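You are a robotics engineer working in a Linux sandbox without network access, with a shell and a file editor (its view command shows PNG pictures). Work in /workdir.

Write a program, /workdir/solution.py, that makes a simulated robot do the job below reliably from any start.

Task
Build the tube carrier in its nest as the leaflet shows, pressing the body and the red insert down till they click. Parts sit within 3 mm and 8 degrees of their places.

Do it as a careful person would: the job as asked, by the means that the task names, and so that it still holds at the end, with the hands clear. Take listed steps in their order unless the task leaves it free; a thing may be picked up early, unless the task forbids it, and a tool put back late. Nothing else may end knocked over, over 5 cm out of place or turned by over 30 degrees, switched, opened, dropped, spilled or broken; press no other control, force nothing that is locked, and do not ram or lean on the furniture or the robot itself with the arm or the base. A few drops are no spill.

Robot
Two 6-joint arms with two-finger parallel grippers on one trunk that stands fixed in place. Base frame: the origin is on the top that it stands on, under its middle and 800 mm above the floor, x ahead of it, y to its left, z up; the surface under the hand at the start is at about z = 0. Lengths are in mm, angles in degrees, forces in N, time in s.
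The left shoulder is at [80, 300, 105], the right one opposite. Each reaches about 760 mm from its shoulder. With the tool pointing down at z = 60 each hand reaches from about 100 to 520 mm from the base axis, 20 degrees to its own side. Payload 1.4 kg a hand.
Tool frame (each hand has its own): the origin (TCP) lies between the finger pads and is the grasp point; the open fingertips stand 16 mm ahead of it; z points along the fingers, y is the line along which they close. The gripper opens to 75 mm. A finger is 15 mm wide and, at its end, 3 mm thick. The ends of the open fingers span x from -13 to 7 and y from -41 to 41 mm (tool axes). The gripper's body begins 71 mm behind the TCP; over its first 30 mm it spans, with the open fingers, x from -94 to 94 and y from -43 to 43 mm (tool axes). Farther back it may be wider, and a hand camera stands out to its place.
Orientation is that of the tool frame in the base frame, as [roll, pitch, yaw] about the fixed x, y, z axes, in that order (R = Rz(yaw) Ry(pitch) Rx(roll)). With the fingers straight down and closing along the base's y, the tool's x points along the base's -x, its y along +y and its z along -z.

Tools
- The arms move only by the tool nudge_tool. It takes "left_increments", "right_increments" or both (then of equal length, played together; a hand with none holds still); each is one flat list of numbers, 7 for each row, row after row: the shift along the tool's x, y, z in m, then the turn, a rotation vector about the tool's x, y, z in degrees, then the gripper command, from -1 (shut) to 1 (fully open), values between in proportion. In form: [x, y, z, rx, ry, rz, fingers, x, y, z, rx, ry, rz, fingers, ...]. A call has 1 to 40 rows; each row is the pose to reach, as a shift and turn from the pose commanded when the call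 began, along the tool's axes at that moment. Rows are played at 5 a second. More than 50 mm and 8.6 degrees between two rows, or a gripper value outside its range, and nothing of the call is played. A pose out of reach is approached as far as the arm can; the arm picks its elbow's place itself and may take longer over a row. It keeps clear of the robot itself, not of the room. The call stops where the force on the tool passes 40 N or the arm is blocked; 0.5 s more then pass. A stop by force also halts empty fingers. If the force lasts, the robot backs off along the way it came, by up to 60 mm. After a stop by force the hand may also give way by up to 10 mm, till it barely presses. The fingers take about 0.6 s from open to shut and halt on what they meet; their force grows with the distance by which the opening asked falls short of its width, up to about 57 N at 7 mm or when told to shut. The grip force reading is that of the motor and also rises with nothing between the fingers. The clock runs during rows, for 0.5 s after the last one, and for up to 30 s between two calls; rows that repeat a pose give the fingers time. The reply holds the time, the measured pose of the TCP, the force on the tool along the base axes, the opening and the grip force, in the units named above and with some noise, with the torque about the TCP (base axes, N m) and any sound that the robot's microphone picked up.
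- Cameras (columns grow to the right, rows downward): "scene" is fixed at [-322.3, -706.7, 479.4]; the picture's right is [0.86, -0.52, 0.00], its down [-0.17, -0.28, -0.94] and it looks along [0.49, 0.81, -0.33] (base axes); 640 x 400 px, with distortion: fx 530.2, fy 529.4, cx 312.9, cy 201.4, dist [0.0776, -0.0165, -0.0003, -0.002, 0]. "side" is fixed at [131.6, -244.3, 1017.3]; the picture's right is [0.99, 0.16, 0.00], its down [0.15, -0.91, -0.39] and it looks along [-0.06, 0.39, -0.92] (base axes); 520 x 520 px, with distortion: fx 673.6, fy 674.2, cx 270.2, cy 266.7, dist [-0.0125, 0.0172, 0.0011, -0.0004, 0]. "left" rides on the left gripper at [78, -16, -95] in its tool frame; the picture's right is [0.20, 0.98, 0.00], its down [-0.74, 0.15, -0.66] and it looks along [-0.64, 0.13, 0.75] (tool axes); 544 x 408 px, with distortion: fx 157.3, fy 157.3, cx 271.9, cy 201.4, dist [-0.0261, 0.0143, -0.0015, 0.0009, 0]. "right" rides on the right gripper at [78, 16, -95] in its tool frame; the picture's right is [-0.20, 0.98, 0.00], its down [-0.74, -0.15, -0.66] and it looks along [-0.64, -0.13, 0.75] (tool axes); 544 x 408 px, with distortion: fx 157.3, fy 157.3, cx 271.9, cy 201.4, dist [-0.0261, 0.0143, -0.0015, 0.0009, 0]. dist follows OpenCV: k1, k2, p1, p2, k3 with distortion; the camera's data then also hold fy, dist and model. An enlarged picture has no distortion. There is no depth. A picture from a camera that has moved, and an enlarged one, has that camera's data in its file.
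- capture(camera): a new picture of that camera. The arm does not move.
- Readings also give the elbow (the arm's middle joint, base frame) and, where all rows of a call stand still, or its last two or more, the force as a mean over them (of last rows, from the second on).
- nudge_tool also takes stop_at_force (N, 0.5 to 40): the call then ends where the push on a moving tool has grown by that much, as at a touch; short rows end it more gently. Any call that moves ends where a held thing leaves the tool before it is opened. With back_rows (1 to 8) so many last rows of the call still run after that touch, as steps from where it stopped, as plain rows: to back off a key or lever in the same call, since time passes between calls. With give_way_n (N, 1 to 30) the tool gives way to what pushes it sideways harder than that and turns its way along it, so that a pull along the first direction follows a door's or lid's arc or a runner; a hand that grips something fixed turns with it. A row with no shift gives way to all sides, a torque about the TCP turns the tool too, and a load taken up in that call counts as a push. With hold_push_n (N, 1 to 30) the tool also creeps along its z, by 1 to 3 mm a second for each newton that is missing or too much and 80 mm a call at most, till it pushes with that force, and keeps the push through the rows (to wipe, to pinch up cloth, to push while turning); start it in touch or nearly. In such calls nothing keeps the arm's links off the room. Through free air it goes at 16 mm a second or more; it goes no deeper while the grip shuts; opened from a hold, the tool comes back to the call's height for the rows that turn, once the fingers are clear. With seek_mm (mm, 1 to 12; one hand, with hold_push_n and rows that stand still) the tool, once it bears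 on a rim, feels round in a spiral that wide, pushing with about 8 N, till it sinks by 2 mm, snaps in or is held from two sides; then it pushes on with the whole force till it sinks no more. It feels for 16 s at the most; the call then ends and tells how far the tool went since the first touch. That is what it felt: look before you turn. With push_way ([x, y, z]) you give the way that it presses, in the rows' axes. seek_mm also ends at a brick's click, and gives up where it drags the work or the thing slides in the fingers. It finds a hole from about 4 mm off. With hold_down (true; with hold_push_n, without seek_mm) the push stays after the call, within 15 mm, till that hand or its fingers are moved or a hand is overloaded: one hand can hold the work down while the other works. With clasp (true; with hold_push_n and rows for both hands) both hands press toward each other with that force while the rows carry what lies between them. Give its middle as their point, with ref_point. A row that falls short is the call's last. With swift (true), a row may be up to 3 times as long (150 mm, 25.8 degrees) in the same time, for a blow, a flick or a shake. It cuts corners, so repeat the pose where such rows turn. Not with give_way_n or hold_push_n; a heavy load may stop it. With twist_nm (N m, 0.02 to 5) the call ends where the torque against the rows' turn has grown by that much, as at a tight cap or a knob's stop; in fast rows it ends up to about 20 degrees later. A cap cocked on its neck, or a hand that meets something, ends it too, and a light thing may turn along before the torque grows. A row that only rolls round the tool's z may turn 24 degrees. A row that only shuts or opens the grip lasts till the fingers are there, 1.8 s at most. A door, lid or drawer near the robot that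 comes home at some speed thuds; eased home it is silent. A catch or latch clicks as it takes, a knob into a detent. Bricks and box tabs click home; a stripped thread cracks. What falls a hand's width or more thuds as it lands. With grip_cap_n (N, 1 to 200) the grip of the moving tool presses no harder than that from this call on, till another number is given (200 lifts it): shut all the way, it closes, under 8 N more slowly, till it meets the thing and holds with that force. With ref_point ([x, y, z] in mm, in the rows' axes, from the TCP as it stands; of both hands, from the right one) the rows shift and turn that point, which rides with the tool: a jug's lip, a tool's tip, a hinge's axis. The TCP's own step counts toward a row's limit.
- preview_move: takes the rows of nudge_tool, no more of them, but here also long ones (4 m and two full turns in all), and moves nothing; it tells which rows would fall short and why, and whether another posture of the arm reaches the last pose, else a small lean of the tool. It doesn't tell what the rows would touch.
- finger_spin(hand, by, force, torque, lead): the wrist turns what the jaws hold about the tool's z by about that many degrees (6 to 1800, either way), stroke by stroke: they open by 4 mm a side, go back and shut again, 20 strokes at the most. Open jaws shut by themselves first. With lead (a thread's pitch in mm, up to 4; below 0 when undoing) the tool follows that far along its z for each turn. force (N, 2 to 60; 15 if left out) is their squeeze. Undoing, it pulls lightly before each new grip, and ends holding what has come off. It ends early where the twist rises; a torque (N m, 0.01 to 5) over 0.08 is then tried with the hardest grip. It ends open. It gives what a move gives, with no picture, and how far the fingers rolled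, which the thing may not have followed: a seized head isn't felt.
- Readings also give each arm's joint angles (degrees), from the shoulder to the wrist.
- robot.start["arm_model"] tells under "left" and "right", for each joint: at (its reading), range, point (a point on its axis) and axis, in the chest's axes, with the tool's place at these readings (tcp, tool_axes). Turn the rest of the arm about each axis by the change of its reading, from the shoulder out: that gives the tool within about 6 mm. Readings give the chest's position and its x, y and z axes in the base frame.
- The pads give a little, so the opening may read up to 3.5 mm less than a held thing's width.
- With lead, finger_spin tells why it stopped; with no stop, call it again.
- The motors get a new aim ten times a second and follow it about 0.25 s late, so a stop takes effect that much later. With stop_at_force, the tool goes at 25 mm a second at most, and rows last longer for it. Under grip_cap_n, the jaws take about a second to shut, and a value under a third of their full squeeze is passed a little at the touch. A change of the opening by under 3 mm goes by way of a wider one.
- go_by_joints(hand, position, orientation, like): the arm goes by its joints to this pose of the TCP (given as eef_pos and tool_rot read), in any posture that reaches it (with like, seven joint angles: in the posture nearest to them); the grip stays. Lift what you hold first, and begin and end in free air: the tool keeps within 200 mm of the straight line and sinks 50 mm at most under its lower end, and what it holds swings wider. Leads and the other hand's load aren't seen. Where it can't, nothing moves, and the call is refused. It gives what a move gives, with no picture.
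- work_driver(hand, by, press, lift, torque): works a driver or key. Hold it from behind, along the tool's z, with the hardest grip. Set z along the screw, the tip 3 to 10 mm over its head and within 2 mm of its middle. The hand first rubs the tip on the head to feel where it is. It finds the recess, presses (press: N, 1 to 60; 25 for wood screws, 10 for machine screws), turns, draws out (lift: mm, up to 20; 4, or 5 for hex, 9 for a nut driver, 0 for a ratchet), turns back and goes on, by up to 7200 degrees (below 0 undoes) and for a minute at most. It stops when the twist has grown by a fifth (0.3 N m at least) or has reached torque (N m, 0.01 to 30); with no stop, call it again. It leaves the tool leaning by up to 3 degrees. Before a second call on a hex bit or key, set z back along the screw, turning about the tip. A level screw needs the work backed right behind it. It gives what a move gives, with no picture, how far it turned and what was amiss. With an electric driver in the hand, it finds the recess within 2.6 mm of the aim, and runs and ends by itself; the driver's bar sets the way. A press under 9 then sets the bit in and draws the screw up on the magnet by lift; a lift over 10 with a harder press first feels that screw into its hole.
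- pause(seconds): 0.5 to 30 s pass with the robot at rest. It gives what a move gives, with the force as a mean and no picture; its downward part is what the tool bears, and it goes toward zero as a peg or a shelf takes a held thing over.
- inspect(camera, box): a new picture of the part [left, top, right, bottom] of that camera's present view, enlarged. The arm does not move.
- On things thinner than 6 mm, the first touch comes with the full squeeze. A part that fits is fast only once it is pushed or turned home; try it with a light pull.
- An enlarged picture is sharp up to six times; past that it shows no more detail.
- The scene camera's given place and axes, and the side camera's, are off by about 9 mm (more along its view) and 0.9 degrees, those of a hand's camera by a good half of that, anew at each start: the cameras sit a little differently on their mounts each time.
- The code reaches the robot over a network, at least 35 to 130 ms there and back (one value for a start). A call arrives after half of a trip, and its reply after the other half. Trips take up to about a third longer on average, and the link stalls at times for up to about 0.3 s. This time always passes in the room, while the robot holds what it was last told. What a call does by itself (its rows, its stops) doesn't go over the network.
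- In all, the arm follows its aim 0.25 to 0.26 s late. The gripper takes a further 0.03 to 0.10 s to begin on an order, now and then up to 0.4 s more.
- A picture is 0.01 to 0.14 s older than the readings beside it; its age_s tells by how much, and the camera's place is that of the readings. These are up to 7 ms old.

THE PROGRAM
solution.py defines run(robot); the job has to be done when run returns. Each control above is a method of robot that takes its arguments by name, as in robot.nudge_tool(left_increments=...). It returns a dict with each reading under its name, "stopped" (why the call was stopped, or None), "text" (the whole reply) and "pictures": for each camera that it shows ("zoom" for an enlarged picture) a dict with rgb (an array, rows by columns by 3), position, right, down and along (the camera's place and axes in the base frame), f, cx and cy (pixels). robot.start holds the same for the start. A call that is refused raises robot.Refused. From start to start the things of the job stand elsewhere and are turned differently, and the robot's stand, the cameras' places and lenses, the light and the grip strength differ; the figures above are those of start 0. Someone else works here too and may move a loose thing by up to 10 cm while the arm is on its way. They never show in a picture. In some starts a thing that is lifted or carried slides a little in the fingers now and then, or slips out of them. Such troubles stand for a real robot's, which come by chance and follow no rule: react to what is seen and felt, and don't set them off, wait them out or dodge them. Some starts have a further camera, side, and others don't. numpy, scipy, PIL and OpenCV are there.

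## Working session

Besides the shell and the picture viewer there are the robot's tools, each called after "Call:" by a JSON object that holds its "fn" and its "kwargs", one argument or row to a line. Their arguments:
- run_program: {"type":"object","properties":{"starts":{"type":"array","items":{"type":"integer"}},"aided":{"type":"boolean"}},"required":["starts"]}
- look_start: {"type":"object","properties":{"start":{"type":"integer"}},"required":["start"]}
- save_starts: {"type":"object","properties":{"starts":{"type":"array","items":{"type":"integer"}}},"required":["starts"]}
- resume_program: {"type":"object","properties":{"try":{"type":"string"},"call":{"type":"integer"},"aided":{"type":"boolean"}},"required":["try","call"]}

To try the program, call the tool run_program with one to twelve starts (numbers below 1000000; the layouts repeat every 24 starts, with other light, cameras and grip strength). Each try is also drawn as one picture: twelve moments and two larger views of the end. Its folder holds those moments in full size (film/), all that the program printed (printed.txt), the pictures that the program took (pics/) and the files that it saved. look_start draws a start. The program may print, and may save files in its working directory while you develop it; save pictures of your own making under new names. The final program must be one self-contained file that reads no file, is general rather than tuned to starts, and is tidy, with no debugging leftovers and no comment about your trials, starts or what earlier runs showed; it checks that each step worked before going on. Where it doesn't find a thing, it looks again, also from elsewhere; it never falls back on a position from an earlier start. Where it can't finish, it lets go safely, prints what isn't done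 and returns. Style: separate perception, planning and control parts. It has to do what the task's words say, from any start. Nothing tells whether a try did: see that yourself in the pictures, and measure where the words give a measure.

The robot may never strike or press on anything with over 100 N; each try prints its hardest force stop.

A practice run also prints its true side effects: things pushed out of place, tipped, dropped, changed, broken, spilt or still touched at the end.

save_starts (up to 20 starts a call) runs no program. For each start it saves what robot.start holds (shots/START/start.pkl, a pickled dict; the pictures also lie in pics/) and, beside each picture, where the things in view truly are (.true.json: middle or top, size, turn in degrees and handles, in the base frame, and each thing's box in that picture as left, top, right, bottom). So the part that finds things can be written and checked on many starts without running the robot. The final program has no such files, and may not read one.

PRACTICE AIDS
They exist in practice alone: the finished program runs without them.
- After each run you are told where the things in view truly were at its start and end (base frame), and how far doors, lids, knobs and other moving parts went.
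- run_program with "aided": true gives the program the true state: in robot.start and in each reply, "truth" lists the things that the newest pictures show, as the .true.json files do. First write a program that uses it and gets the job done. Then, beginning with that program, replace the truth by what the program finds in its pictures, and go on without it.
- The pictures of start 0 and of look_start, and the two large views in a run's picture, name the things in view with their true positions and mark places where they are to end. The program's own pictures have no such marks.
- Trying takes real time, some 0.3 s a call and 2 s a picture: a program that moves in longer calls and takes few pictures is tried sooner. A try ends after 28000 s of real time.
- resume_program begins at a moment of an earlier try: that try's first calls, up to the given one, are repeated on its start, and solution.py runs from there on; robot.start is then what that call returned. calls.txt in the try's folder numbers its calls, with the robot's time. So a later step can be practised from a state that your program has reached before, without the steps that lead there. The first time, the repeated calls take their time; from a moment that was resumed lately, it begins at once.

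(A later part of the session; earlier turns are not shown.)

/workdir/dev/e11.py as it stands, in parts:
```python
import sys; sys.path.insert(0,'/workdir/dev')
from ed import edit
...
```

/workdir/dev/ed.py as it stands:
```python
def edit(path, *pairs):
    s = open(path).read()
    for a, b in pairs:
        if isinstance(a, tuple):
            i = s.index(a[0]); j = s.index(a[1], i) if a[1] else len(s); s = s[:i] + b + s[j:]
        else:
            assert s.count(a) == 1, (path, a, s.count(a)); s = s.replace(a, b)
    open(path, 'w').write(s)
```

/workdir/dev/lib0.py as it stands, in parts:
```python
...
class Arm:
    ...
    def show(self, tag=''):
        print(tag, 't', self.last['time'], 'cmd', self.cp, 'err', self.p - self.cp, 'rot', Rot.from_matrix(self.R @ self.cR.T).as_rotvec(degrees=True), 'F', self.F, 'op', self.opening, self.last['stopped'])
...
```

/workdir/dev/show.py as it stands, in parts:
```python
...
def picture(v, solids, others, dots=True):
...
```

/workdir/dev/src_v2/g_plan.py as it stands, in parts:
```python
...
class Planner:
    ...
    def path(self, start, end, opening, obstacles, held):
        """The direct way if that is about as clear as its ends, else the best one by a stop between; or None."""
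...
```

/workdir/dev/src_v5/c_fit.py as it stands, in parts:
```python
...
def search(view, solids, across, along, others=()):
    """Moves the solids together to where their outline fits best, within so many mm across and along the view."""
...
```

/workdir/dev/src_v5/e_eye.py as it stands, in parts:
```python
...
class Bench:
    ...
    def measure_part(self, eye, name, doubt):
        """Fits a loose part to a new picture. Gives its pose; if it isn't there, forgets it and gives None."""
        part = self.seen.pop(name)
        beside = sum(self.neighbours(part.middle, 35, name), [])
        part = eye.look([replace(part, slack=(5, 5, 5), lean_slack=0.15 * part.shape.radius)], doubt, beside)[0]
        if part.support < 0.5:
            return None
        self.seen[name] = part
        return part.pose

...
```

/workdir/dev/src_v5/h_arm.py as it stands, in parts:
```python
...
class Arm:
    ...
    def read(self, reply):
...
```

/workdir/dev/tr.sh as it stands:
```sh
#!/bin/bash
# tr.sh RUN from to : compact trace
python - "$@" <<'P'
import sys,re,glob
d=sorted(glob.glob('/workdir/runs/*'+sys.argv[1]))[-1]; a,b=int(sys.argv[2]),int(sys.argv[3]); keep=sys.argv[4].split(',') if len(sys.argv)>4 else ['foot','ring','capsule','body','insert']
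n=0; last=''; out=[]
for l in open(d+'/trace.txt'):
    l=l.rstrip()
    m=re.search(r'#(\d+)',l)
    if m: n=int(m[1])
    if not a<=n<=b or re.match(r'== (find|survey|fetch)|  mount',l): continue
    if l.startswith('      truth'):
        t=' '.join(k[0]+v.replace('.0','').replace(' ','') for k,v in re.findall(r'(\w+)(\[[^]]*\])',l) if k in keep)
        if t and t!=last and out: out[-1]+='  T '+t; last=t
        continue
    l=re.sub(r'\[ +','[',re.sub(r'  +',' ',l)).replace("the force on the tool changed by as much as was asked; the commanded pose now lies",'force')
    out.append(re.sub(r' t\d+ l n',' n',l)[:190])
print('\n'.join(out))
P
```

```bash
cd /workdir && dev/tr.sh 041_start80 150 185 | grep -vE "^ #[0-9]+ n1 " | sed -E 's/  T f.* (c\[[^]]*\]).*/ T \1/' | cut -c1-150; echo; dev/tr.sh 041_start82 260 345 | grep -vE "^ #[0-9]+ n1 " | sed -E 's/  T f.* i\[/ T i[/' | cut -c1-150 | grep -vE "refreshed|== " ; dev/tr.sh 041_start79 55 70 | cut -c1-170
```

```text
 #152 look capsule p[82.8 -50.4 8.9] lean[-2.8 -2. ] sup 0.63 in tool [2. -1.6 47. ]
 #155 look capsule p[81.9 -51.1 8.3] lean[-3.2 -1.1] sup 0.62 in tool [1.7 -0.6 35.8]
 #159 look capsule p[81.5 -51.1 8.7] lean[-3.3 -1.2] sup 0.57 in tool [0.1 -0.2 31.4]
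 #160 n5 d[-0.4 -0.2 9.4] g28 feel -> p[80.4 -51.2 30.9] F[0.3 -0.4 1.4] op27.9
 #162 look capsule p[83.4 -51.3 7.6] lean[-4.2 -1.2] sup 0.60 in tool [-0.6 -0.5 23. ]
 #167 look capsule p[83.6 -51.4 7.4] lean[-4.2 -0.4] sup 0.49 in tool [0.1 -0.6 21.3]
#167 !! grip: the capsule has moved
== recover #167 t145
 #168 n2 d[0. 0. -0.] g40 -> p[83.7 -52.2 29.3] F[0.7 0.5 0.5] op40.0
 #169 n4 d[-2.8 1.3 -75.6] g40 -> p[85.6 -53.1 100.3] F[-0.8 2.3 -2. ] op40.0
== pick capsule #169 t148
== get_over capsule #169 t148
 #171 identify [('capsule', 0.92)] [89. -47. 0.] -> capsule p[85.7 -47.8 8.2] lean[-1.1 -1.1] sup 0.70
 way [349.7 -85.9 105. 0.1 -1. ] clear 15 merit 14 open 28
 #174 n16 d[-0.2 4.6 -4.6] g28 -> p[84.4 -47.9 109.1] F[1.5 1.9 -1. ] op27.5
 #176 recognise near [85.6 -47.9 14.2] -> capsule p[87.4 -46.2 12.5] lean[-1.6 1.3] sup 0.78 axis [-0.3 0.2 10. ] mid [87.2 -46.1 18.5] ev 7 OK
 #177 identify [('insert', 0.94), ('ring', 0.92), ('body', 0.92), ('capsule', 0.92), ('foot', 0.85)] [90. 45. 0.] -> insert p[88.7 44.3 13.4] lean[-0.
 refreshed trunk trunk p[0. 0. 0.] lean[0. 0.] sup 0.00 clutter [] leaflet [349.7 284.9 2.8]
 way [347.4 -85.6 105. 0.1 1.4] clear 14 merit 14 open 28
== grip #181 t161
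 #182 look capsule p[87.4 -47.9 11.9] lean[-0.8 1.1] sup 0.74 in tool [0.9 -0.6 91.6]
 #183 n3 d[0.6 -0.5 43.6] g28 -> p[86.3 -47.7 64. ] F[-0.3 0.8 0.2] op27.5

 #262 look insert p[92.6 -55.5 10.1] lean[2.1 -0.3] sup 0.81 in tool [0.8 -0.6 38.3]
 #263 n2 d[0. 0. 0.] g0 -> p[94.1 -54.6 47.3] F[-0.2 -1.3 0.9] op25.8 T i[95,-58,14]
 shut True op 25.8 want 26.4 upright pitch 0
 #264 n2 d[-0. -0. -20.] g0 -> p[94.2 -53.5 63.3] F[-0.1 -0.4 -0.2] op25.8 T i[95,-57,30]
 #265 look || held insert p[0.7 -0. 36.9] lean[-0.3 -0.5] sup 0.72
 #266 n3 d[1.5 0.6 -41.7] g0 -> p[95.7 -54.7 107.3] F[0.3 -0.7 0.5] op0.0 {'stopped': 'stopped in row 3 (left hand): the held thing left the tool; the
#266 !! pick: the insert is not in the fingers
 #267 n2 d[0. 0. -0.] g38 -> p[95.7 -54.7 107.3] F[-0.6 0.2 -0.2] op38.2
 #269 identify [('ring', 0.78), ('insert', 0.78), ('foot', 0.67), ('body', 0.66)] [159. -41. 0.] -> None
 #270 identify [('ring', 0.73), ('insert', 0.65)] [177. -36. 0.] -> None
 #271 recognise near [159. -41. 10.6] -> insert p[158.3 -40.9 36.8] lean[-1.4 0.4] sup 0.85 axis [-0.3 0.1 -10. ] mid [158. -40.8 22.8] ev 28 OK
 way [346.7 -73.9 105. -0.1 42. ] clear 28 merit 6 open 34
 #274 n18 d[-62.2 16.3 0.3] g34 -> p[154.4 -34.2 105.7] F[0.2 -0.2 1. ] op34.1
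 #276 recognise near [158. -40.8 22.8] -> insert p[165.7 -38.8 32.2] lean[0.1 -1. ] sup 0.91 axis [0. -0.2 -10. ] mid [165.8 -39. 18.2] ev 44 OK
 #277 identify [('ring', 0.89), ('insert', 0.8)] [177. -62. 0.] -> None
 way [347. -72.9 105. 10.2 42. ] clear 21 merit 4 open 34
 #281 n2 d[0.5 8.1 0.2] g34 -> p[164.2 -30.4 104.5] F[0. 0.4 0.5] op34.1
 #282 look insert p[164.1 -38.4 31.6] lean[0. -0.5] sup 0.87 in tool [43.8 -3.4 58.7]
 #283 n2 d[25.3 -3.4 26.2] g34 -> p[158.5 -32.3 70.6] F[0.8 0.8 0.7] op34.1
 #286 look insert p[165.9 -40. 30.6] lean[0.1 0.1] sup 0.81 in tool [17.3 0.8 34. ]
 #290 look insert p[165.5 -40.9 30.3] lean[-0.5 0.1] sup 0.76 in tool [9. -1.1 23.9]
 #292 look insert p[164.7 -40.5 30.6] lean[-0.4 0.4] sup 0.76 in tool [8. -0.8 19.8]
 #293 n8 d[10.4 -0.8 10.7] g34 feel -> p[161.8 -34.1 36.7] F[0. 0.7 1.2] op34.1
 #296 look insert p[164.4 -41.2 30.3] lean[-0.5 0.3] sup 0.76 in tool [-2.1 -0.7 9.7]
 #297 n2 d[0. 0. 0.] g0 -> p[161.2 -33.8 33.9] F[0.4 -0.1 0.2] op17.4 T i[162,-44,14]
 shut True op 17.4 want 18.4 upright pitch -137
 #299 look || held insert p[-3.7 -0.1 8. ] lean[38.7 -0.2] sup 0.69
 #300 n3 d[-35.9 -0.1 -40. ] g0 -> p[161.9 -32.7 104.3] F[0.5 0.1 -0.5] op17.4 T i[162,-44,84]
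 #302 n15 d[155.5 223.8 -141.2] g0 -> p[263.5 256.5 106.5] F[-0.6 0.2 0.2] op0.0 {'stopped': 'stopped in row 15 (left hand): the held thing left the t
#302 !! set_down: the insert is not in the fingers
 #303 n2 d[0. -0. 0.] g29 -> p[263.7 256.4 107. ] F[-1.2 -0.6 0.3] op29.0
 #305 identify [('ring', 0.63), ('insert', 0.6)] [296. 299. 0.] -> None
 #306 recognise near [296. 305. 10.6] -> insert p[295.4 290. 11.1] lean[-1.6 55.7] sup 0.86 axis [-0.3 9.7 2.3] mid [295. 303.6 14.3] ev 20 OK
 way [235.3 4.7 105. -93.1 33. ] clear 19 merit 11 open 42
 #309 n12 d[54.6 17.9 40. ] g42 -> p[293.5 317.9 105.4] F[0.1 -0.1 -0.2] op41.8
 #311 recognise near [295. 303.6 14.3] -> insert p[299.1 284.4 11.6] lean[-2.6 56.1] sup 0.78 axis [-0.5 9.8 2. ] mid [298.4 298.1 14.3] ev 46 OK
 #312 identify [('insert', 0.78), ('body', 0.78), ('foot', 0.76), ('ring', 0.71)] [296. 319. 0.] -> None
 way [238. 3.4 105. -90.8 33. ] clear 14 merit 10 open 42
 #317 look insert p[299.3 283.6 11.6] lean[-2.3 56.1] sup 0.78 in tool [24.6 -0.7 96.4]
 #318 n2 d[19.7 -0.4 33.2] g42 -> p[297.9 313.5 66.3] F[0.1 -0.6 1.2] op41.8
 #320 look insert p[299.4 285. 10.9] lean[-2.3 56.1] sup 0.79 in tool [6.7 -0. 62.1]
 #323 look insert p[300.1 286.8 10.8] lean[-2.6 56.1] sup 0.76 in tool [0.3 -0.3 50.6]
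 #327 look insert p[300. 285.9 10.6] lean[-2.5 56.1] sup 0.77 in tool [-3.3 0.3 48.9]
 #328 n12 d[13. 0.3 20. ] g42 feel -> p[300.3 316.1 28.6] F[0.1 1.2 0.4] op41.8
 #332 look insert p[299.7 286.3 10.1] lean[-2.6 56.2] sup 0.84 in tool [-16.3 0.4 28.2]
 #333 n2 d[0. 0. 0.] g0 -> p[297.6 315.6 25.7] F[-1.4 -1.2 0.1] op25.2 T i[297,301,13]
 shut True op 25.2 want 26.4 upright pitch -46
 #334 n2 d[-11. 0.1 -16.7] g0 -> p[296.4 314.7 42.7] F[0.1 0. -0.8] op25.2 T i[296,300,29]
 #335 look || held insert p[-16.1 -0. 28.1] lean[41.1 -0.6] sup 0.76
 #336 n4 d[-34.2 0.2 -52.1] g0 -> p[297. 314.6 106. ] F[0.4 -0.4 -0.2] op25.2 T i[296,300,92]
 #338 n34 d[1.5 -27.5 0.2] g0 -> p[271.4 314.9 105.8] F[0. 0.4 0.4] op25.2 T i[270,314,81]
 #339 n3 d[-27.5 0.5 40. ] g0 -> p[268.4 313.4 58.2] F[0.2 0. 0. ] op25.2 T i[268,313,33]
 #340 n28 d[-31. 0.9 45.4] g0 feel -> p[270.4 315.7 40.4] F[1.1 -0.4 -0.4] op25.2 {'stopped': "stopped in row 12 (left hand): force on the row's line,
 #341 n2 d[0. 0. 0.] g37 -> p[270.5 315.2 40.2] F[0. 0.3 0.8] op37.6 T i[270,317,14]
 #342 n4 d[36.9 -0.9 -53.3] g37 -> p[269.5 315.7 101.6] F[0.6 0.1 0.1] op37.6
 way [211.7 3.7 105. 59.9 0. ] clear 29 merit 16 open 42
 #345 n8 d[3.8 -1.7 -1.5] g42 -> p[272.8 314. 108.3] F[0.5 0.3 -0.2] op42.7
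 #55 n1 d[-0.4 0.3 -0.4] g0 -> p[173.6 47.6 42.8] F[-0.2 -0.3 0.3] op35.7  T f[182,50,25] r[148,-65,6] c[152,-128,6] b[212,124,15] i[243,209,14]
 #56 look nest p[174.5 48. 8.6] lean[-0.3 1.6] sup 0.92 || held foot p[1.1 -0.1 24.2] lean[-0.5 0. ] sup 0.82 at [-1.2 0. 10. ] lean [-0.2 -1.5]
 #57 n1 d[-0.4 0.7 0.5] g0 -> p[173.7 47.7 42.7] F[-0.1 0.7 -1.3] op35.7
 #58 n1 d[-0.4 0.6 0.4] g0 -> p[173.8 47.6 42.8] F[-0.5 1.2 -0.3] op35.7
 #59 n1 d[-0.3 0.6 0.5] g0 -> p[175.1 47.6 42.1] F[-1.2 1. -0.1] op35.7  T f[183,50,24] r[148,-65,6] c[152,-128,6] b[212,124,15] i[243,209,14]
 #60 look nest p[174.8 48. 8.4] lean[-0.3 1.6] sup 0.92 || held foot p[1.1 -0.1 24.2] lean[-0.5 0. ] sup 0.79 at [0.1 0.1 9.5] lean [-0.2 -1.4]
 #61 n6 d[-0.1 -0.3 10.5] g0 feel -> p[177.3 46.1 37.4] F[-1.5 0.8 3.7] op35.7  T f[185,49,20] r[148,-65,6] c[152,-128,6] b[212,124,15] i[243,209,14]
 #62 look nest p[174.8 47.5 8.3] lean[-0.3 1.7] sup 0.91 || held foot p[1.1 -0.1 24.2] lean[-0.5 0. ] sup 0.81 at [2.3 -1. 4.8] lean [-0.4 -1.2]
 #63 n4 d[2. -1.6 5.8] g0 feel -> p[174.7 48. 32.6] F[0.6 -0.4 -0.1] op35.7 {'stopped': "stopped in row 4 (left hand): force on the row's line, as far along as the tool g
 #64 look nest p[174.1 47.6 8.4] lean[-0.2 1.6] sup 0.89 || held foot p[1.1 -0.1 24.2] lean[-0.5 0. ] sup 0.82 at [0.4 0.8 -0. ] lean [-0.5 -0.7]
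 #65 n2 d[0. -0. 0.] g48 -> p[174.9 48.1 32.5] F[0.6 0. 0.4] op47.8
 #66 n2 d[-0.1 0.4 -30. ] g48 -> p[174.1 49.9 59.8] F[0.1 -0.7 -1. ] op47.8
 #67 look nest p[174.1 48. 8.9] lean[-0.1 1.5] sup 0.91 | foot [0.2 0.6 -0. ] 0.85
 #68 n3 d[-1. 0.2 -45.2] g48 -> p[174.4 49.7 103.8] F[0.2 0.4 -0.9] op47.8
== add ring #68 t61
== pick ring #68 t61
== get_over ring #68 t61
 way [384.1 -74.1 105. 0. 0.9] clear 44 merit 18 open 40
```

```bash
cd /workdir && python - <<'EOF'
import re,glob
for d in sorted(glob.glob('runs/0[2-4][0-9]_*')):
    try: T=open(d+'/trace.txt').read().split('\n')
    except: continue
    if d[5:8]<'028' or d[5:8] in ('038','039'): continue
    truth={}
    for i,l in enumerate(T):
        if 'truth' in l:
            for m in re.finditer(r'(\w+)\[([^\]]*)\]',l): truth[m[1]]=[float(x) for x in m[2].split(',')]
        m=re.search(r'#(\d+) look (foot|ring|capsule|body|insert) p\[([^\]]*)\].*sup ([\d.]+) in tool \[([^\]]*)\]',l)
        if m and float(m[4])<0.53:
            # truth after
            t=dict(truth)
            for l2 in T[i+1:i+3]:
                if 'truth' in l2:
                    for m2 in re.finditer(r'(\w+)\[([^\]]*)\]',l2): t[m2[1]]=[float(x) for x in m2[2].split(',')]
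            p=[float(x) for x in m[3].split()]
            tt=t.get(m[2])
            print(d[5:],m[1],m[2],m[4],'off %.0f'%(((p[0]-tt[0])**2+(p[1]-tt[1])**2)**.5) if tt else None,'toolz',m[5].split()[2])
EOF
```

```text
028_start21 30 foot 0.01 off 68 toolz 65.4
029_start1 240 capsule 0.52 off 12 toolz 33.9
029_start1 243 capsule 0.50 off 13 toolz 30.9
029_start1 308 body 0.02 off 80 toolz 57.6
029_start7 74 ring 0.43 off 17 toolz 127.7
029_start7 334 insert 0.03 off 69 toolz 62.7
029_start8 110 capsule 0.02 off 105 toolz 49.5
031_start25 31 foot 0.04 off 58 toolz 62.8
031_start27 45 foot 0.01 off 77 toolz 65.8
034_start48 32 foot 0.01 off 70 toolz 60.
034_start50 26 foot 0.04 off 81 toolz 57.4
034_start51 144 capsule 0.01 off 52 toolz 49.3
034_start53 22 foot 0.04 off 84 toolz 47.
034_start55 74 ring 0.27 off 18 toolz 134.7
041_start72 89 ring 0.01 off 87 toolz 45.5
041_start72 325 insert 0.44 off 10 toolz 63.2
041_start73 35 foot 0.03 off 62 toolz 62.4
041_start74 180 body 0.03 off 64 toolz 91.5
041_start75 201 body 0.07 off 138 toolz 133.5
041_start80 29 foot 0.02 off 91 toolz 54.2
041_start80 167 capsule 0.49 off 5 toolz 21.3
```

```bash
cd /workdir && python - <<'EOF'
import sys; sys.path.insert(0,'/workdir/dev')
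from ed import edit
edit('src/e_eye.py',
 ('''        """Fits a loose part to a new picture. Gives its pose; if it isn't there, forgets it and gives None."""''',
  '''        """Fits a loose part to a new picture. Gives its pose; if it isn't there, forgets it and gives None. Where there
        is little doubt about its place, less of it has to show."""'''),
 ("        if part.support < 0.5:\n","        if part.support < (0.5 if doubt > 10 else 0.35):\n"))
EOF
dev/mk.sh
```

```text
1811 solution.py
```

Call:
{"fn": "run_program", "kwargs": {
  "starts": [84,85,86,87,88,89,90,91,92,93,94,95],
  "aided": true
}}

```text
start 84: the program ran to its end; ended at 219 s after 264 calls; force stops 0; side effects: none; picture: runs/042_start84/film.png
truly, at the start (base frame, mm): ribbed carrier foot middle [188.0, 382.0, 9.0], turned -91.0 degrees; brass ballast ring middle [77.0, 151.0, 6.0], turned -34.0 degrees; blue chip capsule middle [242.0, 22.0, 6.0], turned -39.0 degrees; numbered carrier body middle [268.0, 267.0, 15.0], turned 68.0 degrees; red funnel insert middle [143.0, 221.0, 14.0], turned 56.0 degrees; blue plug middle [377.0, -293.0, 7.0], turned -90.0 degrees; red plug middle [377.0, -227.0, 7.0], turned -90.0 degrees; carrier leaflet middle [449.0, 320.0, 133.0], turned -90.0 degrees; red plug middle [377.0, -163.0, 7.0], turned -90.0 degrees; red lead middle [250.0, -195.0, 3.0]; green plug middle [377.0, -97.0, 7.0], turned -90.0 degrees; green plug middle [377.0, -33.0, 7.0], turned -90.0 degrees; green lead middle [250.0, -65.0, 3.0]
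truly, at the end (base frame, mm): ribbed carrier foot middle [182.0, 150.0, 15.0], turned 148.0 degrees; brass ballast ring middle [182.0, 150.0, 21.0], turned -8.0 degrees; blue chip capsule middle [182.0, 149.0, 21.0], turned -32.0 degrees; numbered carrier body middle [182.0, 150.0, 38.0], turned 86.0 degrees; red funnel insert middle [182.0, 150.0, 46.0], turned 11.0 degrees; blue plug middle [377.0, -293.0, 7.0], turned -90.0 degrees; red plug middle [377.0, -227.0, 7.0], turned -90.0 degrees; red plug middle [377.0, -163.0, 7.0], turned -90.0 degrees; carrier leaflet middle [449.0, 320.0, 133.0], turned -90.0 degrees; red lead middle [250.0, -195.0, 3.0]; green plug middle [377.0, -97.0, 7.0], turned -90.0 degrees; green plug middle [377.0, -33.0, 7.0], turned -90.0 degrees; green lead middle [250.0, -65.0, 3.0]
#204 snap
#257 snap
END calls 264 pics 86 t 219 real 494 cpu 53 mem 176

start 85: the program ran to its end; ended at 279 s after 294 calls; force stops 0; side effects: none; picture: runs/042_start85/film.png
truly, at the start (base frame, mm): ribbed carrier foot middle [221.0, 174.0, 9.0], turned 178.0 degrees; brass ballast ring middle [50.0, 174.0, 6.0], turned -54.0 degrees; blue chip capsule middle [0.0, 138.0, 6.0], turned 61.0 degrees; numbered carrier body middle [290.0, 19.0, 15.0], turned -60.0 degrees; red funnel insert middle [104.0, 75.0, 14.0], turned -82.0 degrees; carrier leaflet middle [387.0, 344.0, 133.0], turned -94.0 degrees; red plug middle [377.0, -327.0, 7.0], turned -90.0 degrees; red plug middle [377.0, -263.0, 7.0], turned -90.0 degrees; blue plug middle [377.0, -393.0, 7.0], turned -90.0 degrees; green plug middle [377.0, -197.0, 7.0], turned -90.0 degrees; red lead middle [250.0, -295.0, 3.0]; green plug middle [377.0,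 -133.0, 7.0], turned -90.0 degrees; green lead middle [250.0, -165.0, 3.0]
truly, at the end (base frame, mm): ribbed carrier foot middle [183.0, 50.0, 15.0], turned -157.0 degrees; brass ballast ring middle [183.0, 50.0, 21.0], turned -43.0 degrees; blue chip capsule middle [182.0, 49.0, 21.0], turned 19.0 degrees; numbered carrier body middle [183.0, 50.0, 38.0], turned -74.0 degrees; red funnel insert middle [183.0, 50.0, 46.0], turned -112.0 degrees; red plug middle [377.0, -327.0, 7.0], turned -90.0 degrees; red plug middle [377.0, -263.0, 7.0], turned -90.0 degrees; blue plug middle [377.0, -393.0, 7.0], turned -90.0 degrees; green plug middle [377.0, -197.0, 7.0], turned -90.0 degrees; carrier leaflet middle [387.0, 344.0, 133.0], turned -94.0 degrees; red lead middle [250.0, -295.0, 3.0]; green plug middle [377.0, -133.0, 7.0], turned -90.0 degrees; green lead middle [250.0, -165.0, 3.0]
#74 !! get_over: there is no room to grip the ring
#76 check_seat ring False
#77 check_seat ring False
#243 snap
#287 snap
END calls 294 pics 100 t 279 real 642 cpu 114 mem 181

start 86: the program ran to its end; ended at 273 s after 305 calls; force stops 0; side effects: none; picture: runs/042_start86/film.png
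truly, at the start (base frame, mm): ribbed carrier foot middle [90.0, 126.0, 9.0], turned 58.0 degrees; brass ballast ring middle [117.0, 38.0, 6.0], turned 148.0 degrees; blue chip capsule middle [108.0, -125.0, 6.0], turned -113.0 degrees; numbered carrier body middle [224.0, 280.0, 15.0], turned 42.0 degrees; red funnel insert middle [222.0, 174.0, 14.0], turned 119.0 degrees; red plug middle [377.0, -277.0, 7.0], turned -90.0 degrees; blue plug middle [377.0, -343.0, 7.0], turned -90.0 degrees; red plug middle [377.0, -213.0, 7.0], turned -90.0 degrees; carrier leaflet middle [444.0, 206.0, 133.0], turned -92.0 degrees; green plug middle [377.0, -147.0, 7.0], turned -90.0 degrees; red lead middle [250.0, -245.0, 3.0]; green plug middle [377.0, -83.0, 7.0], turned -90.0 degrees; green lead middle [250.0, -115.0, 3.0]
truly, at the end (base frame, mm): ribbed carrier foot middle [184.0, 99.0, 15.0], turned 70.0 degrees; brass ballast ring middle [184.0, 99.0, 21.0], turned 167.0 degrees; blue chip capsule middle [183.0, 99.0, 21.0], turned 11.0 degrees; numbered carrier body middle [184.0, 99.0, 38.0], turned -40.0 degrees; red funnel insert middle [184.0, 99.0, 46.0], turned 97.0 degrees; red plug middle [377.0, -277.0, 7.0], turned -90.0 degrees; blue plug middle [377.0, -343.0, 7.0], turned -90.0 degrees; red plug middle [377.0, -213.0, 7.0], turned -90.0 degrees; green plug middle [377.0, -147.0, 7.0], turned -90.0 degrees; red lead middle [250.0, -245.0, 3.0]; carrier leaflet middle [444.0, 206.0, 133.0], turned -92.0 degrees; green plug middle [377.0, -83.0, 7.0], turned -90.0 degrees; green lead middle [250.0, -115.0, 3.0]
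#200 !! grip: the body has moved
#249 snap
#299 snap
END calls 305 pics 97 t 273 real 602 cpu 79 mem 206

start 87: the program ran to its end; ended at 236 s after 298 calls; force stops 0; side effects: none; picture: runs/042_start87/film.png
truly, at the start (base frame, mm): ribbed carrier foot middle [289.0, 200.0, 9.0], turned -156.0 degrees; brass ballast ring middle [165.0, 242.0, 6.0], turned 101.0 degrees; blue chip capsule middle [315.0, 129.0, 6.0], turned 68.0 degrees; numbered carrier body middle [294.0, 80.0, 15.0], turned -175.0 degrees; red funnel insert middle [272.0, 139.0, 14.0], turned 42.0 degrees; blue plug middle [377.0, -293.0, 7.0], turned -90.0 degrees; red plug middle [377.0, -227.0, 7.0], turned -90.0 degrees; carrier leaflet middle [471.0, 269.0, 133.0], turned -83.0 degrees; red plug middle [377.0, -163.0, 7.0], turned -90.0 degrees; red lead middle [250.0, -195.0, 3.0]; green plug middle [377.0, -97.0, 7.0], turned -90.0 degrees; green plug middle [377.0, -33.0, 7.0], turned -90.0 degrees; green lead middle [250.0, -65.0, 3.0]
truly, at the end (base frame, mm): ribbed carrier foot middle [183.0, 151.0, 15.0], turned 87.0 degrees; brass ballast ring middle [182.0, 151.0, 21.0], turned 46.0 degrees; blue chip capsule middle [183.0, 151.0, 21.0], turned 63.0 degrees; numbered carrier body middle [183.0, 151.0, 38.0], turned 179.0 degrees; red funnel insert middle [183.0, 151.0, 46.0], turned 31.0 degrees; blue plug middle [377.0, -293.0, 7.0], turned -90.0 degrees; red plug middle [377.0, -227.0, 7.0], turned -90.0 degrees; red plug middle [377.0, -163.0, 7.0], turned -90.0 degrees; red lead middle [250.0, -195.0, 3.0]; carrier leaflet middle [471.0, 269.0, 133.0], turned -83.0 degrees; green plug middle [377.0, -97.0, 7.0], turned -90.0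 degrees; green plug middle [377.0, -33.0, 7.0], turned -90.0 degrees; green lead middle [250.0, -65.0, 3.0]
#230 snap
#292 snap
END calls 298 pics 94 t 236 real 529 cpu 58 mem 207

start 88: the program ran to its end; ended at 283 s after 308 calls; force stops 0; side effects: none; picture: runs/042_start88/film.png
truly, at the start (base frame, mm): ribbed carrier foot middle [130.0, 439.0, 9.0], turned -89.0 degrees; brass ballast ring middle [167.0, 502.0, 6.0], turned 157.0 degrees; blue chip capsule middle [277.0, 194.0, 6.0], turned 92.0 degrees; numbered carrier body middle [259.0, 308.0, 15.0], turned -85.0 degrees; red funnel insert middle [226.0, 162.0, 14.0], turned 109.0 degrees; blue plug middle [377.0, -193.0, 7.0], turned -90.0 degrees; red plug middle [377.0, -127.0, 7.0], turned -90.0 degrees; red plug middle [377.0, -63.0, 7.0], turned -90.0 degrees; red lead middle [250.0, -95.0, 3.0]; green plug middle [377.0, 3.0, 7.0], turned -90.0 degrees; carrier leaflet middle [449.0, 475.0, 133.0], turned -84.0 degrees; green plug middle [377.0, 67.0, 7.0], turned -90.0 degrees; green lead middle [250.0, 35.0, 3.0]
truly, at the end (base frame, mm): ribbed carrier foot middle [183.0, 249.0, 15.0], turned -142.0 degrees; brass ballast ring middle [184.0, 250.0, 21.0], turned 108.0 degrees; blue chip capsule middle [184.0, 250.0, 21.0], turned 124.0 degrees; numbered carrier body middle [183.0, 249.0, 38.0], turned -81.0 degrees; red funnel insert middle [183.0, 249.0, 46.0], turned 155.0 degrees; blue plug middle [377.0, -193.0, 7.0], turned -90.0 degrees; red plug middle [377.0, -127.0, 7.0], turned -90.0 degrees; green lead middle [250.0, 35.0, 3.0]; red plug middle [377.0, -63.0, 7.0], turned -90.0 degrees; red lead middle [250.0, -95.0, 3.0]; green plug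 middle [377.0, 67.0, 7.0], turned -90.0 degrees; green plug middle [377.0, 3.0, 7.0], turned -90.0 degrees
#25 !! grip: the foot has moved
#224 snap
#267 stopped in row 7 (left hand): the force on the tool changed by as much
#282 stopped in row 7 (left hand): the force on the tool changed by as much
#297 snap
END calls 308 pics 101 t 283 real 634 cpu 98 mem 194

start 89: the program ran to its end; ended at 224 s after 268 calls; force stops 0; side effects: none; picture: runs/042_start89/film.png
truly, at the start (base frame, mm): ribbed carrier foot middle [110.0, 99.0, 9.0], turned 20.0 degrees; brass ballast ring middle [134.0, -100.0, 6.0], turned 119.0 degrees; blue chip capsule middle [109.0, -18.0, 6.0], turned 16.0 degrees; numbered carrier body middle [148.0, 197.0, 15.0], turned -115.0 degrees; red funnel insert middle [256.0, 95.0, 14.0], turned -148.0 degrees; red plug middle [377.0, -327.0, 7.0], turned -90.0 degrees; red plug middle [377.0, -263.0, 7.0], turned -90.0 degrees; blue plug middle [377.0, -393.0, 7.0], turned -90.0 degrees; green plug middle [377.0, -197.0, 7.0], turned -90.0 degrees; carrier leaflet middle [447.0, 228.0, 133.0], turned -88.0 degrees; red lead middle [250.0, -295.0, 3.0]; green plug middle [377.0, -133.0, 7.0], turned -90.0 degrees; green lead middle [250.0, -165.0, 3.0]
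truly, at the end (base frame, mm): ribbed carrier foot middle [184.0, 49.0, 15.0], turned 22.0 degrees; brass ballast ring middle [184.0, 50.0, 21.0], turned -166.0 degrees; blue chip capsule middle [183.0, 50.0, 21.0], turned 23.0 degrees; numbered carrier body middle [184.0, 49.0, 38.0], turned -169.0 degrees; red funnel insert middle [184.0, 49.0, 46.0], turned -166.0 degrees; red plug middle [377.0, -327.0, 7.0], turned -90.0 degrees; red plug middle [377.0, -263.0, 7.0], turned -90.0 degrees; blue plug middle [377.0, -393.0, 7.0], turned -90.0 degrees; green plug middle [377.0, -197.0, 7.0], turned -90.0 degrees; red lead middle [250.0, -295.0, 3.0]; green plug middle [377.0, -133.0, 7.0], turned -90.0 degrees; carrier leaflet middle [447.0, 228.0, 133.0], turned -88.0 degrees; green lead middle [250.0, -165.0, 3.0]
#215 snap
#261 snap
END calls 268 pics 92 t 224 real 528 cpu 70 mem 193

start 90: the program ran to its end; ended at 280 s after 295 calls; force stops 0; side effects: none; picture: runs/042_start90/film.png
truly, at the start (base frame, mm): ribbed carrier foot middle [229.0, 154.0, 9.0], turned -48.0 degrees; brass ballast ring middle [314.0, 7.0, 6.0], turned -154.0 degrees; blue chip capsule middle [243.0, 57.0, 6.0], turned -59.0 degrees; numbered carrier body middle [230.0, 253.0, 15.0], turned -170.0 degrees; red funnel insert middle [21.0, 156.0, 14.0], turned -178.0 degrees; red plug middle [377.0, -327.0, 7.0], turned -90.0 degrees; red plug middle [377.0, -263.0, 7.0], turned -90.0 degrees; blue plug middle [377.0, -393.0, 7.0], turned -90.0 degrees; green plug middle [377.0, -197.0, 7.0], turned -90.0 degrees; red lead middle [250.0, -295.0, 3.0]; green plug middle [377.0, -133.0, 7.0], turned -90.0 degrees; carrier leaflet middle [481.0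, 184.0, 133.0], turned -83.0 degrees; green lead middle [250.0, -165.0, 3.0]
truly, at the end (base frame, mm): ribbed carrier foot middle [184.0, 49.0, 15.0], turned -51.0 degrees; brass ballast ring middle [184.0, 49.0, 21.0], turned 157.0 degrees; blue chip capsule middle [185.0, 49.0, 21.0], turned -109.0 degrees; numbered carrier body middle [184.0, 49.0, 38.0], turned 111.0 degrees; red funnel insert middle [184.0, 49.0, 46.0], turned 165.0 degrees; red plug middle [377.0, -327.0, 7.0], turned -90.0 degrees; red plug middle [377.0, -263.0, 7.0], turned -90.0 degrees; blue plug middle [377.0, -393.0, 7.0], turned -90.0 degrees; green plug middle [377.0, -197.0, 7.0], turned -90.0 degrees; red lead middle [250.0, -295.0, 3.0]; green plug middle [377.0, -133.0, 7.0], turned -90.0 degrees; green lead middle [250.0, -165.0, 3.0]; carrier leaflet middle [481.0, 184.0, 133.0], turned -83.0 degrees
#84 !! grip: the ring has moved
#240 snap
#288 snap
END calls 295 pics 98 t 280 real 628 cpu 98 mem 208

start 91: the program ran to its end; ended at 220 s after 271 calls; force stops 0; side effects: none; picture: runs/042_start91/film.png
truly, at the start (base frame, mm): ribbed carrier foot middle [249.0, 294.0, 9.0], turned 102.0 degrees; brass ballast ring middle [158.0, 224.0, 6.0], turned 104.0 degrees; blue chip capsule middle [244.0, 147.0, 6.0], turned -10.0 degrees; numbered carrier body middle [208.0, 219.0, 15.0], turned 102.0 degrees; red funnel insert middle [241.0, 94.0, 14.0], turned -170.0 degrees; red plug middle [377.0, -277.0, 7.0], turned -90.0 degrees; blue plug middle [377.0, -343.0, 7.0], turned -90.0 degrees; red plug middle [377.0, -213.0, 7.0], turned -90.0 degrees; carrier leaflet middle [461.0, 254.0, 133.0], turned -86.0 degrees; green plug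 middle [377.0, -147.0, 7.0], turned -90.0 degrees; red lead middle [250.0, -245.0, 3.0]; green plug middle [377.0, -83.0, 7.0], turned -90.0 degrees; green lead middle [250.0, -115.0, 3.0]
truly, at the end (base frame, mm): ribbed carrier foot middle [182.0, 100.0, 15.0], turned 85.0 degrees; brass ballast ring middle [182.0, 100.0, 21.0], turned 82.0 degrees; blue chip capsule middle [182.0, 101.0, 21.0], turned -109.0 degrees; numbered carrier body middle [182.0, 100.0, 38.0], turned 51.0 degrees; red funnel insert middle [182.0, 100.0, 46.0], turned 139.0 degrees; red plug middle [377.0, -277.0, 7.0], turned -90.0 degrees; blue plug middle [377.0, -343.0, 7.0], turned -90.0 degrees; red plug middle [377.0, -213.0, 7.0], turned -90.0 degrees; green plug middle [377.0, -147.0, 7.0], turned -90.0 degrees; red lead middle [250.0, -245.0, 3.0]; carrier leaflet middle [461.0, 254.0, 133.0], turned -86.0 degrees; green plug middle [377.0, -83.0, 7.0], turned -90.0 degrees; green lead middle [250.0, -115.0, 3.0]
#217 snap
#264 snap
END calls 271 pics 91 t 220 real 496 cpu 55 mem 204

start 92: the program ran to its end; ended at 172 s after 83 calls; force stops 0; side effects: none; picture: runs/042_start92/film.png
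truly, at the start (base frame, mm): ribbed carrier foot middle [206.0, 249.0, 9.0], turned 36.0 degrees; brass ballast ring middle [190.0, 110.0, 6.0], turned 147.0 degrees; blue chip capsule middle [259.0, -15.0, 6.0], turned -151.0 degrees; numbered carrier body middle [145.0, 165.0, 15.0], turned 48.0 degrees; red funnel insert middle [59.0, -134.0, 14.0], turned 129.0 degrees; carrier leaflet middle [394.0, 211.0, 133.0], turned -89.0 degrees; red plug middle [327.0, -327.0, 7.0], turned -90.0 degrees; red plug middle [327.0, -263.0, 7.0], turned -90.0 degrees; blue plug middle [327.0, -393.0, 7.0], turned -90.0 degrees; green plug middle [327.0, -197.0, 7.0], turned -90.0 degrees; red lead middle [200.0, -295.0, 3.0]; green plug middle [327.0, -133.0, 7.0], turned -90.0 degrees; green lead middle [200.0, -165.0, 3.0]
truly, at the end (base frame, mm): ribbed carrier foot middle [117.0, 251.0, 9.0], turned 39.0 degrees; brass ballast ring middle [190.0, 110.0, 6.0], turned 147.0 degrees; blue chip capsule middle [259.0, -15.0, 6.0], turned -151.0 degrees; numbered carrier body middle [145.0, 165.0, 15.0], turned 48.0 degrees; red funnel insert middle [59.0, -134.0, 14.0], turned 129.0 degrees; red plug middle [327.0, -327.0, 7.0], turned -90.0 degrees; red plug middle [327.0, -263.0, 7.0], turned -90.0 degrees; blue plug middle [327.0, -393.0, 7.0], turned -90.0 degrees; green plug middle [327.0, -197.0, 7.0], turned -90.0 degrees; carrier leaflet middle [394.0, 211.0, 133.0], turned -89.0 degrees; red lead middle [200.0, -295.0, 3.0]; green plug middle [327.0, -133.0, 7.0], turned -90.0 degrees; green lead middle [200.0, -165.0, 3.0]
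Not put in: foot, ring, capsule, body, insert (there is no room to grip the foot).
 get_over: there is no room to grip the foot
#53 !! get_over: there is no room to grip the foot
#56 !! get_over: there is no room to grip the foot
#59 !! get_over: there is no room to grip the foot
#62 !! get_over: there is no room to grip the foot
#65 !! get_over: there is no room to grip the foot
#68 !! get_over: there is no room to grip the foot
#71 !! get_over: there is no room to grip the foot
#74 !! get_over: there is no room to grip the foot
#77 !! get_over: there is no room to grip the foot
#80 !! get_over: there is no room to grip the foot
#80 !! add: there is no room to grip the foot
END calls 83 pics 47 t 172 real 473 cpu 135 mem 172

start 93: the program ran to its end; ended at 258 s after 330 calls; force stops 0; side effects: none; picture: runs/042_start93/film.png
truly, at the start (base frame, mm): ribbed carrier foot middle [144.0, 50.0, 9.0], turned -58.0 degrees; brass ballast ring middle [250.0, 39.0, 6.0], turned -163.0 degrees; blue chip capsule middle [228.0, 260.0, 6.0], turned 178.0 degrees; numbered carrier body middle [264.0, 98.0, 15.0], turned 42.0 degrees; red funnel insert middle [219.0, 343.0, 14.0], turned -12.0 degrees; blue plug middle [377.0, -293.0, 7.0], turned -90.0 degrees; red plug middle [377.0, -227.0, 7.0], turned -90.0 degrees; carrier leaflet middle [412.0, 392.0, 133.0], turned -86.0 degrees; red plug middle [377.0, -163.0, 7.0], turned -90.0 degrees; red lead middle [250.0, -195.0, 3.0]; green plug middle [377.0, -97.0, 7.0], turned -90.0 degrees; green plug middle [377.0, -33.0, 7.0], turned -90.0 degrees; green lead middle [250.0, -65.0, 3.0]
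truly, at the end (base frame, mm): ribbed carrier foot middle [183.0, 150.0, 15.0], turned -18.0 degrees; brass ballast ring middle [183.0, 150.0, 21.0], turned -152.0 degrees; blue chip capsule middle [183.0, 150.0, 21.0], turned 121.0 degrees; numbered carrier body middle [183.0, 150.0, 38.0], turned 34.0 degrees; red funnel insert middle [183.0, 150.0, 46.0], turned -99.0 degrees; blue plug middle [377.0, -293.0, 7.0], turned -90.0 degrees; red plug middle [377.0, -227.0, 7.0], turned -90.0 degrees; red plug middle [377.0, -163.0, 7.0], turned -90.0 degrees; carrier leaflet middle [412.0, 392.0, 133.0], turned -86.0 degrees; red lead middle [250.0, -195.0, 3.0]; green plug middle [377.0, -97.0, 7.0], turned -90.0 degrees; green plug middle [377.0, -33.0, 7.0], turned -90.0 degrees; green lead middle [250.0, -65.0, 3.0]
#262 snap
#324 snap
END calls 330 pics 102 t 258 real 566 cpu 57 mem 203

start 94: the program ran to its end; ended at 244 s after 293 calls; force stops 0; side effects: none; picture: runs/042_start94/film.png
truly, at the start (base frame, mm): ribbed carrier foot middle [91.0, 96.0, 9.0], turned 89.0 degrees; brass ballast ring middle [254.0, 407.0, 6.0], turned -145.0 degrees; blue chip capsule middle [39.0, 153.0, 6.0], turned -140.0 degrees; numbered carrier body middle [250.0, 211.0, 15.0], turned 49.0 degrees; red funnel insert middle [182.0, 235.0, 14.0], turned 85.0 degrees; blue plug middle [377.0, -293.0, 7.0], turned -90.0 degrees; red plug middle [377.0, -227.0, 7.0], turned -90.0 degrees; carrier leaflet middle [449.0, 320.0, 133.0], turned -90.0 degrees; red plug middle [377.0, -163.0, 7.0], turned -90.0 degrees; red lead middle [250.0, -195.0, 3.0]; green plug middle [377.0, -97.0, 7.0], turned -90.0 degrees; green plug middle [377.0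, -33.0, 7.0], turned -90.0 degrees; green lead middle [250.0, -65.0, 3.0]
truly, at the end (base frame, mm): ribbed carrier foot middle [182.0, 150.0, 15.0], turned 89.0 degrees; brass ballast ring middle [182.0, 150.0, 21.0], turned 133.0 degrees; blue chip capsule middle [181.0, 150.0, 21.0], turned -112.0 degrees; numbered carrier body middle [182.0, 150.0, 38.0], turned 23.0 degrees; red funnel insert middle [182.0, 150.0, 46.0], turned 25.0 degrees; blue plug middle [377.0, -293.0, 7.0], turned -90.0 degrees; red plug middle [377.0, -227.0, 7.0], turned -90.0 degrees; red plug middle [377.0, -163.0, 7.0], turned -90.0 degrees; carrier leaflet middle [449.0, 320.0, 133.0], turned -90.0 degrees; red lead middle [250.0, -195.0, 3.0]; green plug middle [377.0, -97.0, 7.0], turned -90.0 degrees; green plug middle [377.0, -33.0, 7.0], turned -90.0 degrees; green lead middle [250.0, -65.0, 3.0]
#227 snap
#285 snap
END calls 293 pics 92 t 244 real 544 cpu 55 mem 188

start 95: the program ran to its end; ended at 272 s after 295 calls; force stops 0; side effects: none; picture: runs/042_start95/film.png
truly, at the start (base frame, mm): ribbed carrier foot middle [146.0, 247.0, 9.0], turned 140.0 degrees; brass ballast ring middle [93.0, 68.0, 6.0], turned 48.0 degrees; blue chip capsule middle [115.0, -79.0, 6.0], turned -96.0 degrees; numbered carrier body middle [81.0, 167.0, 15.0], turned 79.0 degrees; red funnel insert middle [138.0, 149.0, 14.0], turned -17.0 degrees; red plug middle [377.0, -327.0, 7.0], turned -90.0 degrees; red plug middle [377.0, -263.0, 7.0], turned -90.0 degrees; carrier leaflet middle [422.0, 237.0, 133.0], turned -83.0 degrees; blue plug middle [377.0, -393.0, 7.0], turned -90.0 degrees; green plug middle [377.0, -197.0, 7.0], turned -90.0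 degrees; red lead middle [250.0, -295.0, 3.0]; green plug middle [377.0, -133.0, 7.0], turned -90.0 degrees; green lead middle [250.0, -165.0, 3.0]
truly, at the end (base frame, mm): ribbed carrier foot middle [182.0, 50.0, 15.0], turned 69.0 degrees; brass ballast ring middle [182.0, 51.0, 21.0], turned -4.0 degrees; blue chip capsule middle [182.0, 51.0, 21.0], turned -77.0 degrees; numbered carrier body middle [182.0, 50.0, 38.0], turned 176.0 degrees; red funnel insert middle [182.0, 50.0, 46.0], turned -38.0 degrees; red plug middle [377.0, -327.0, 7.0], turned -90.0 degrees; red plug middle [377.0, -263.0, 7.0], turned -90.0 degrees; blue plug middle [377.0, -393.0, 7.0], turned -90.0 degrees; green plug middle [377.0, -197.0, 7.0], turned -90.0 degrees; carrier leaflet middle [422.0, 237.0, 133.0], turned -83.0 degrees; red lead middle [250.0, -295.0, 3.0]; green plug middle [377.0, -133.0, 7.0], turned -90.0 degrees; green lead middle [250.0, -165.0, 3.0]
#193 !! grip: the body has moved
#243 snap
#288 snap
END calls 295 pics 95 t 272 real 593 cpu 81 mem 178
```

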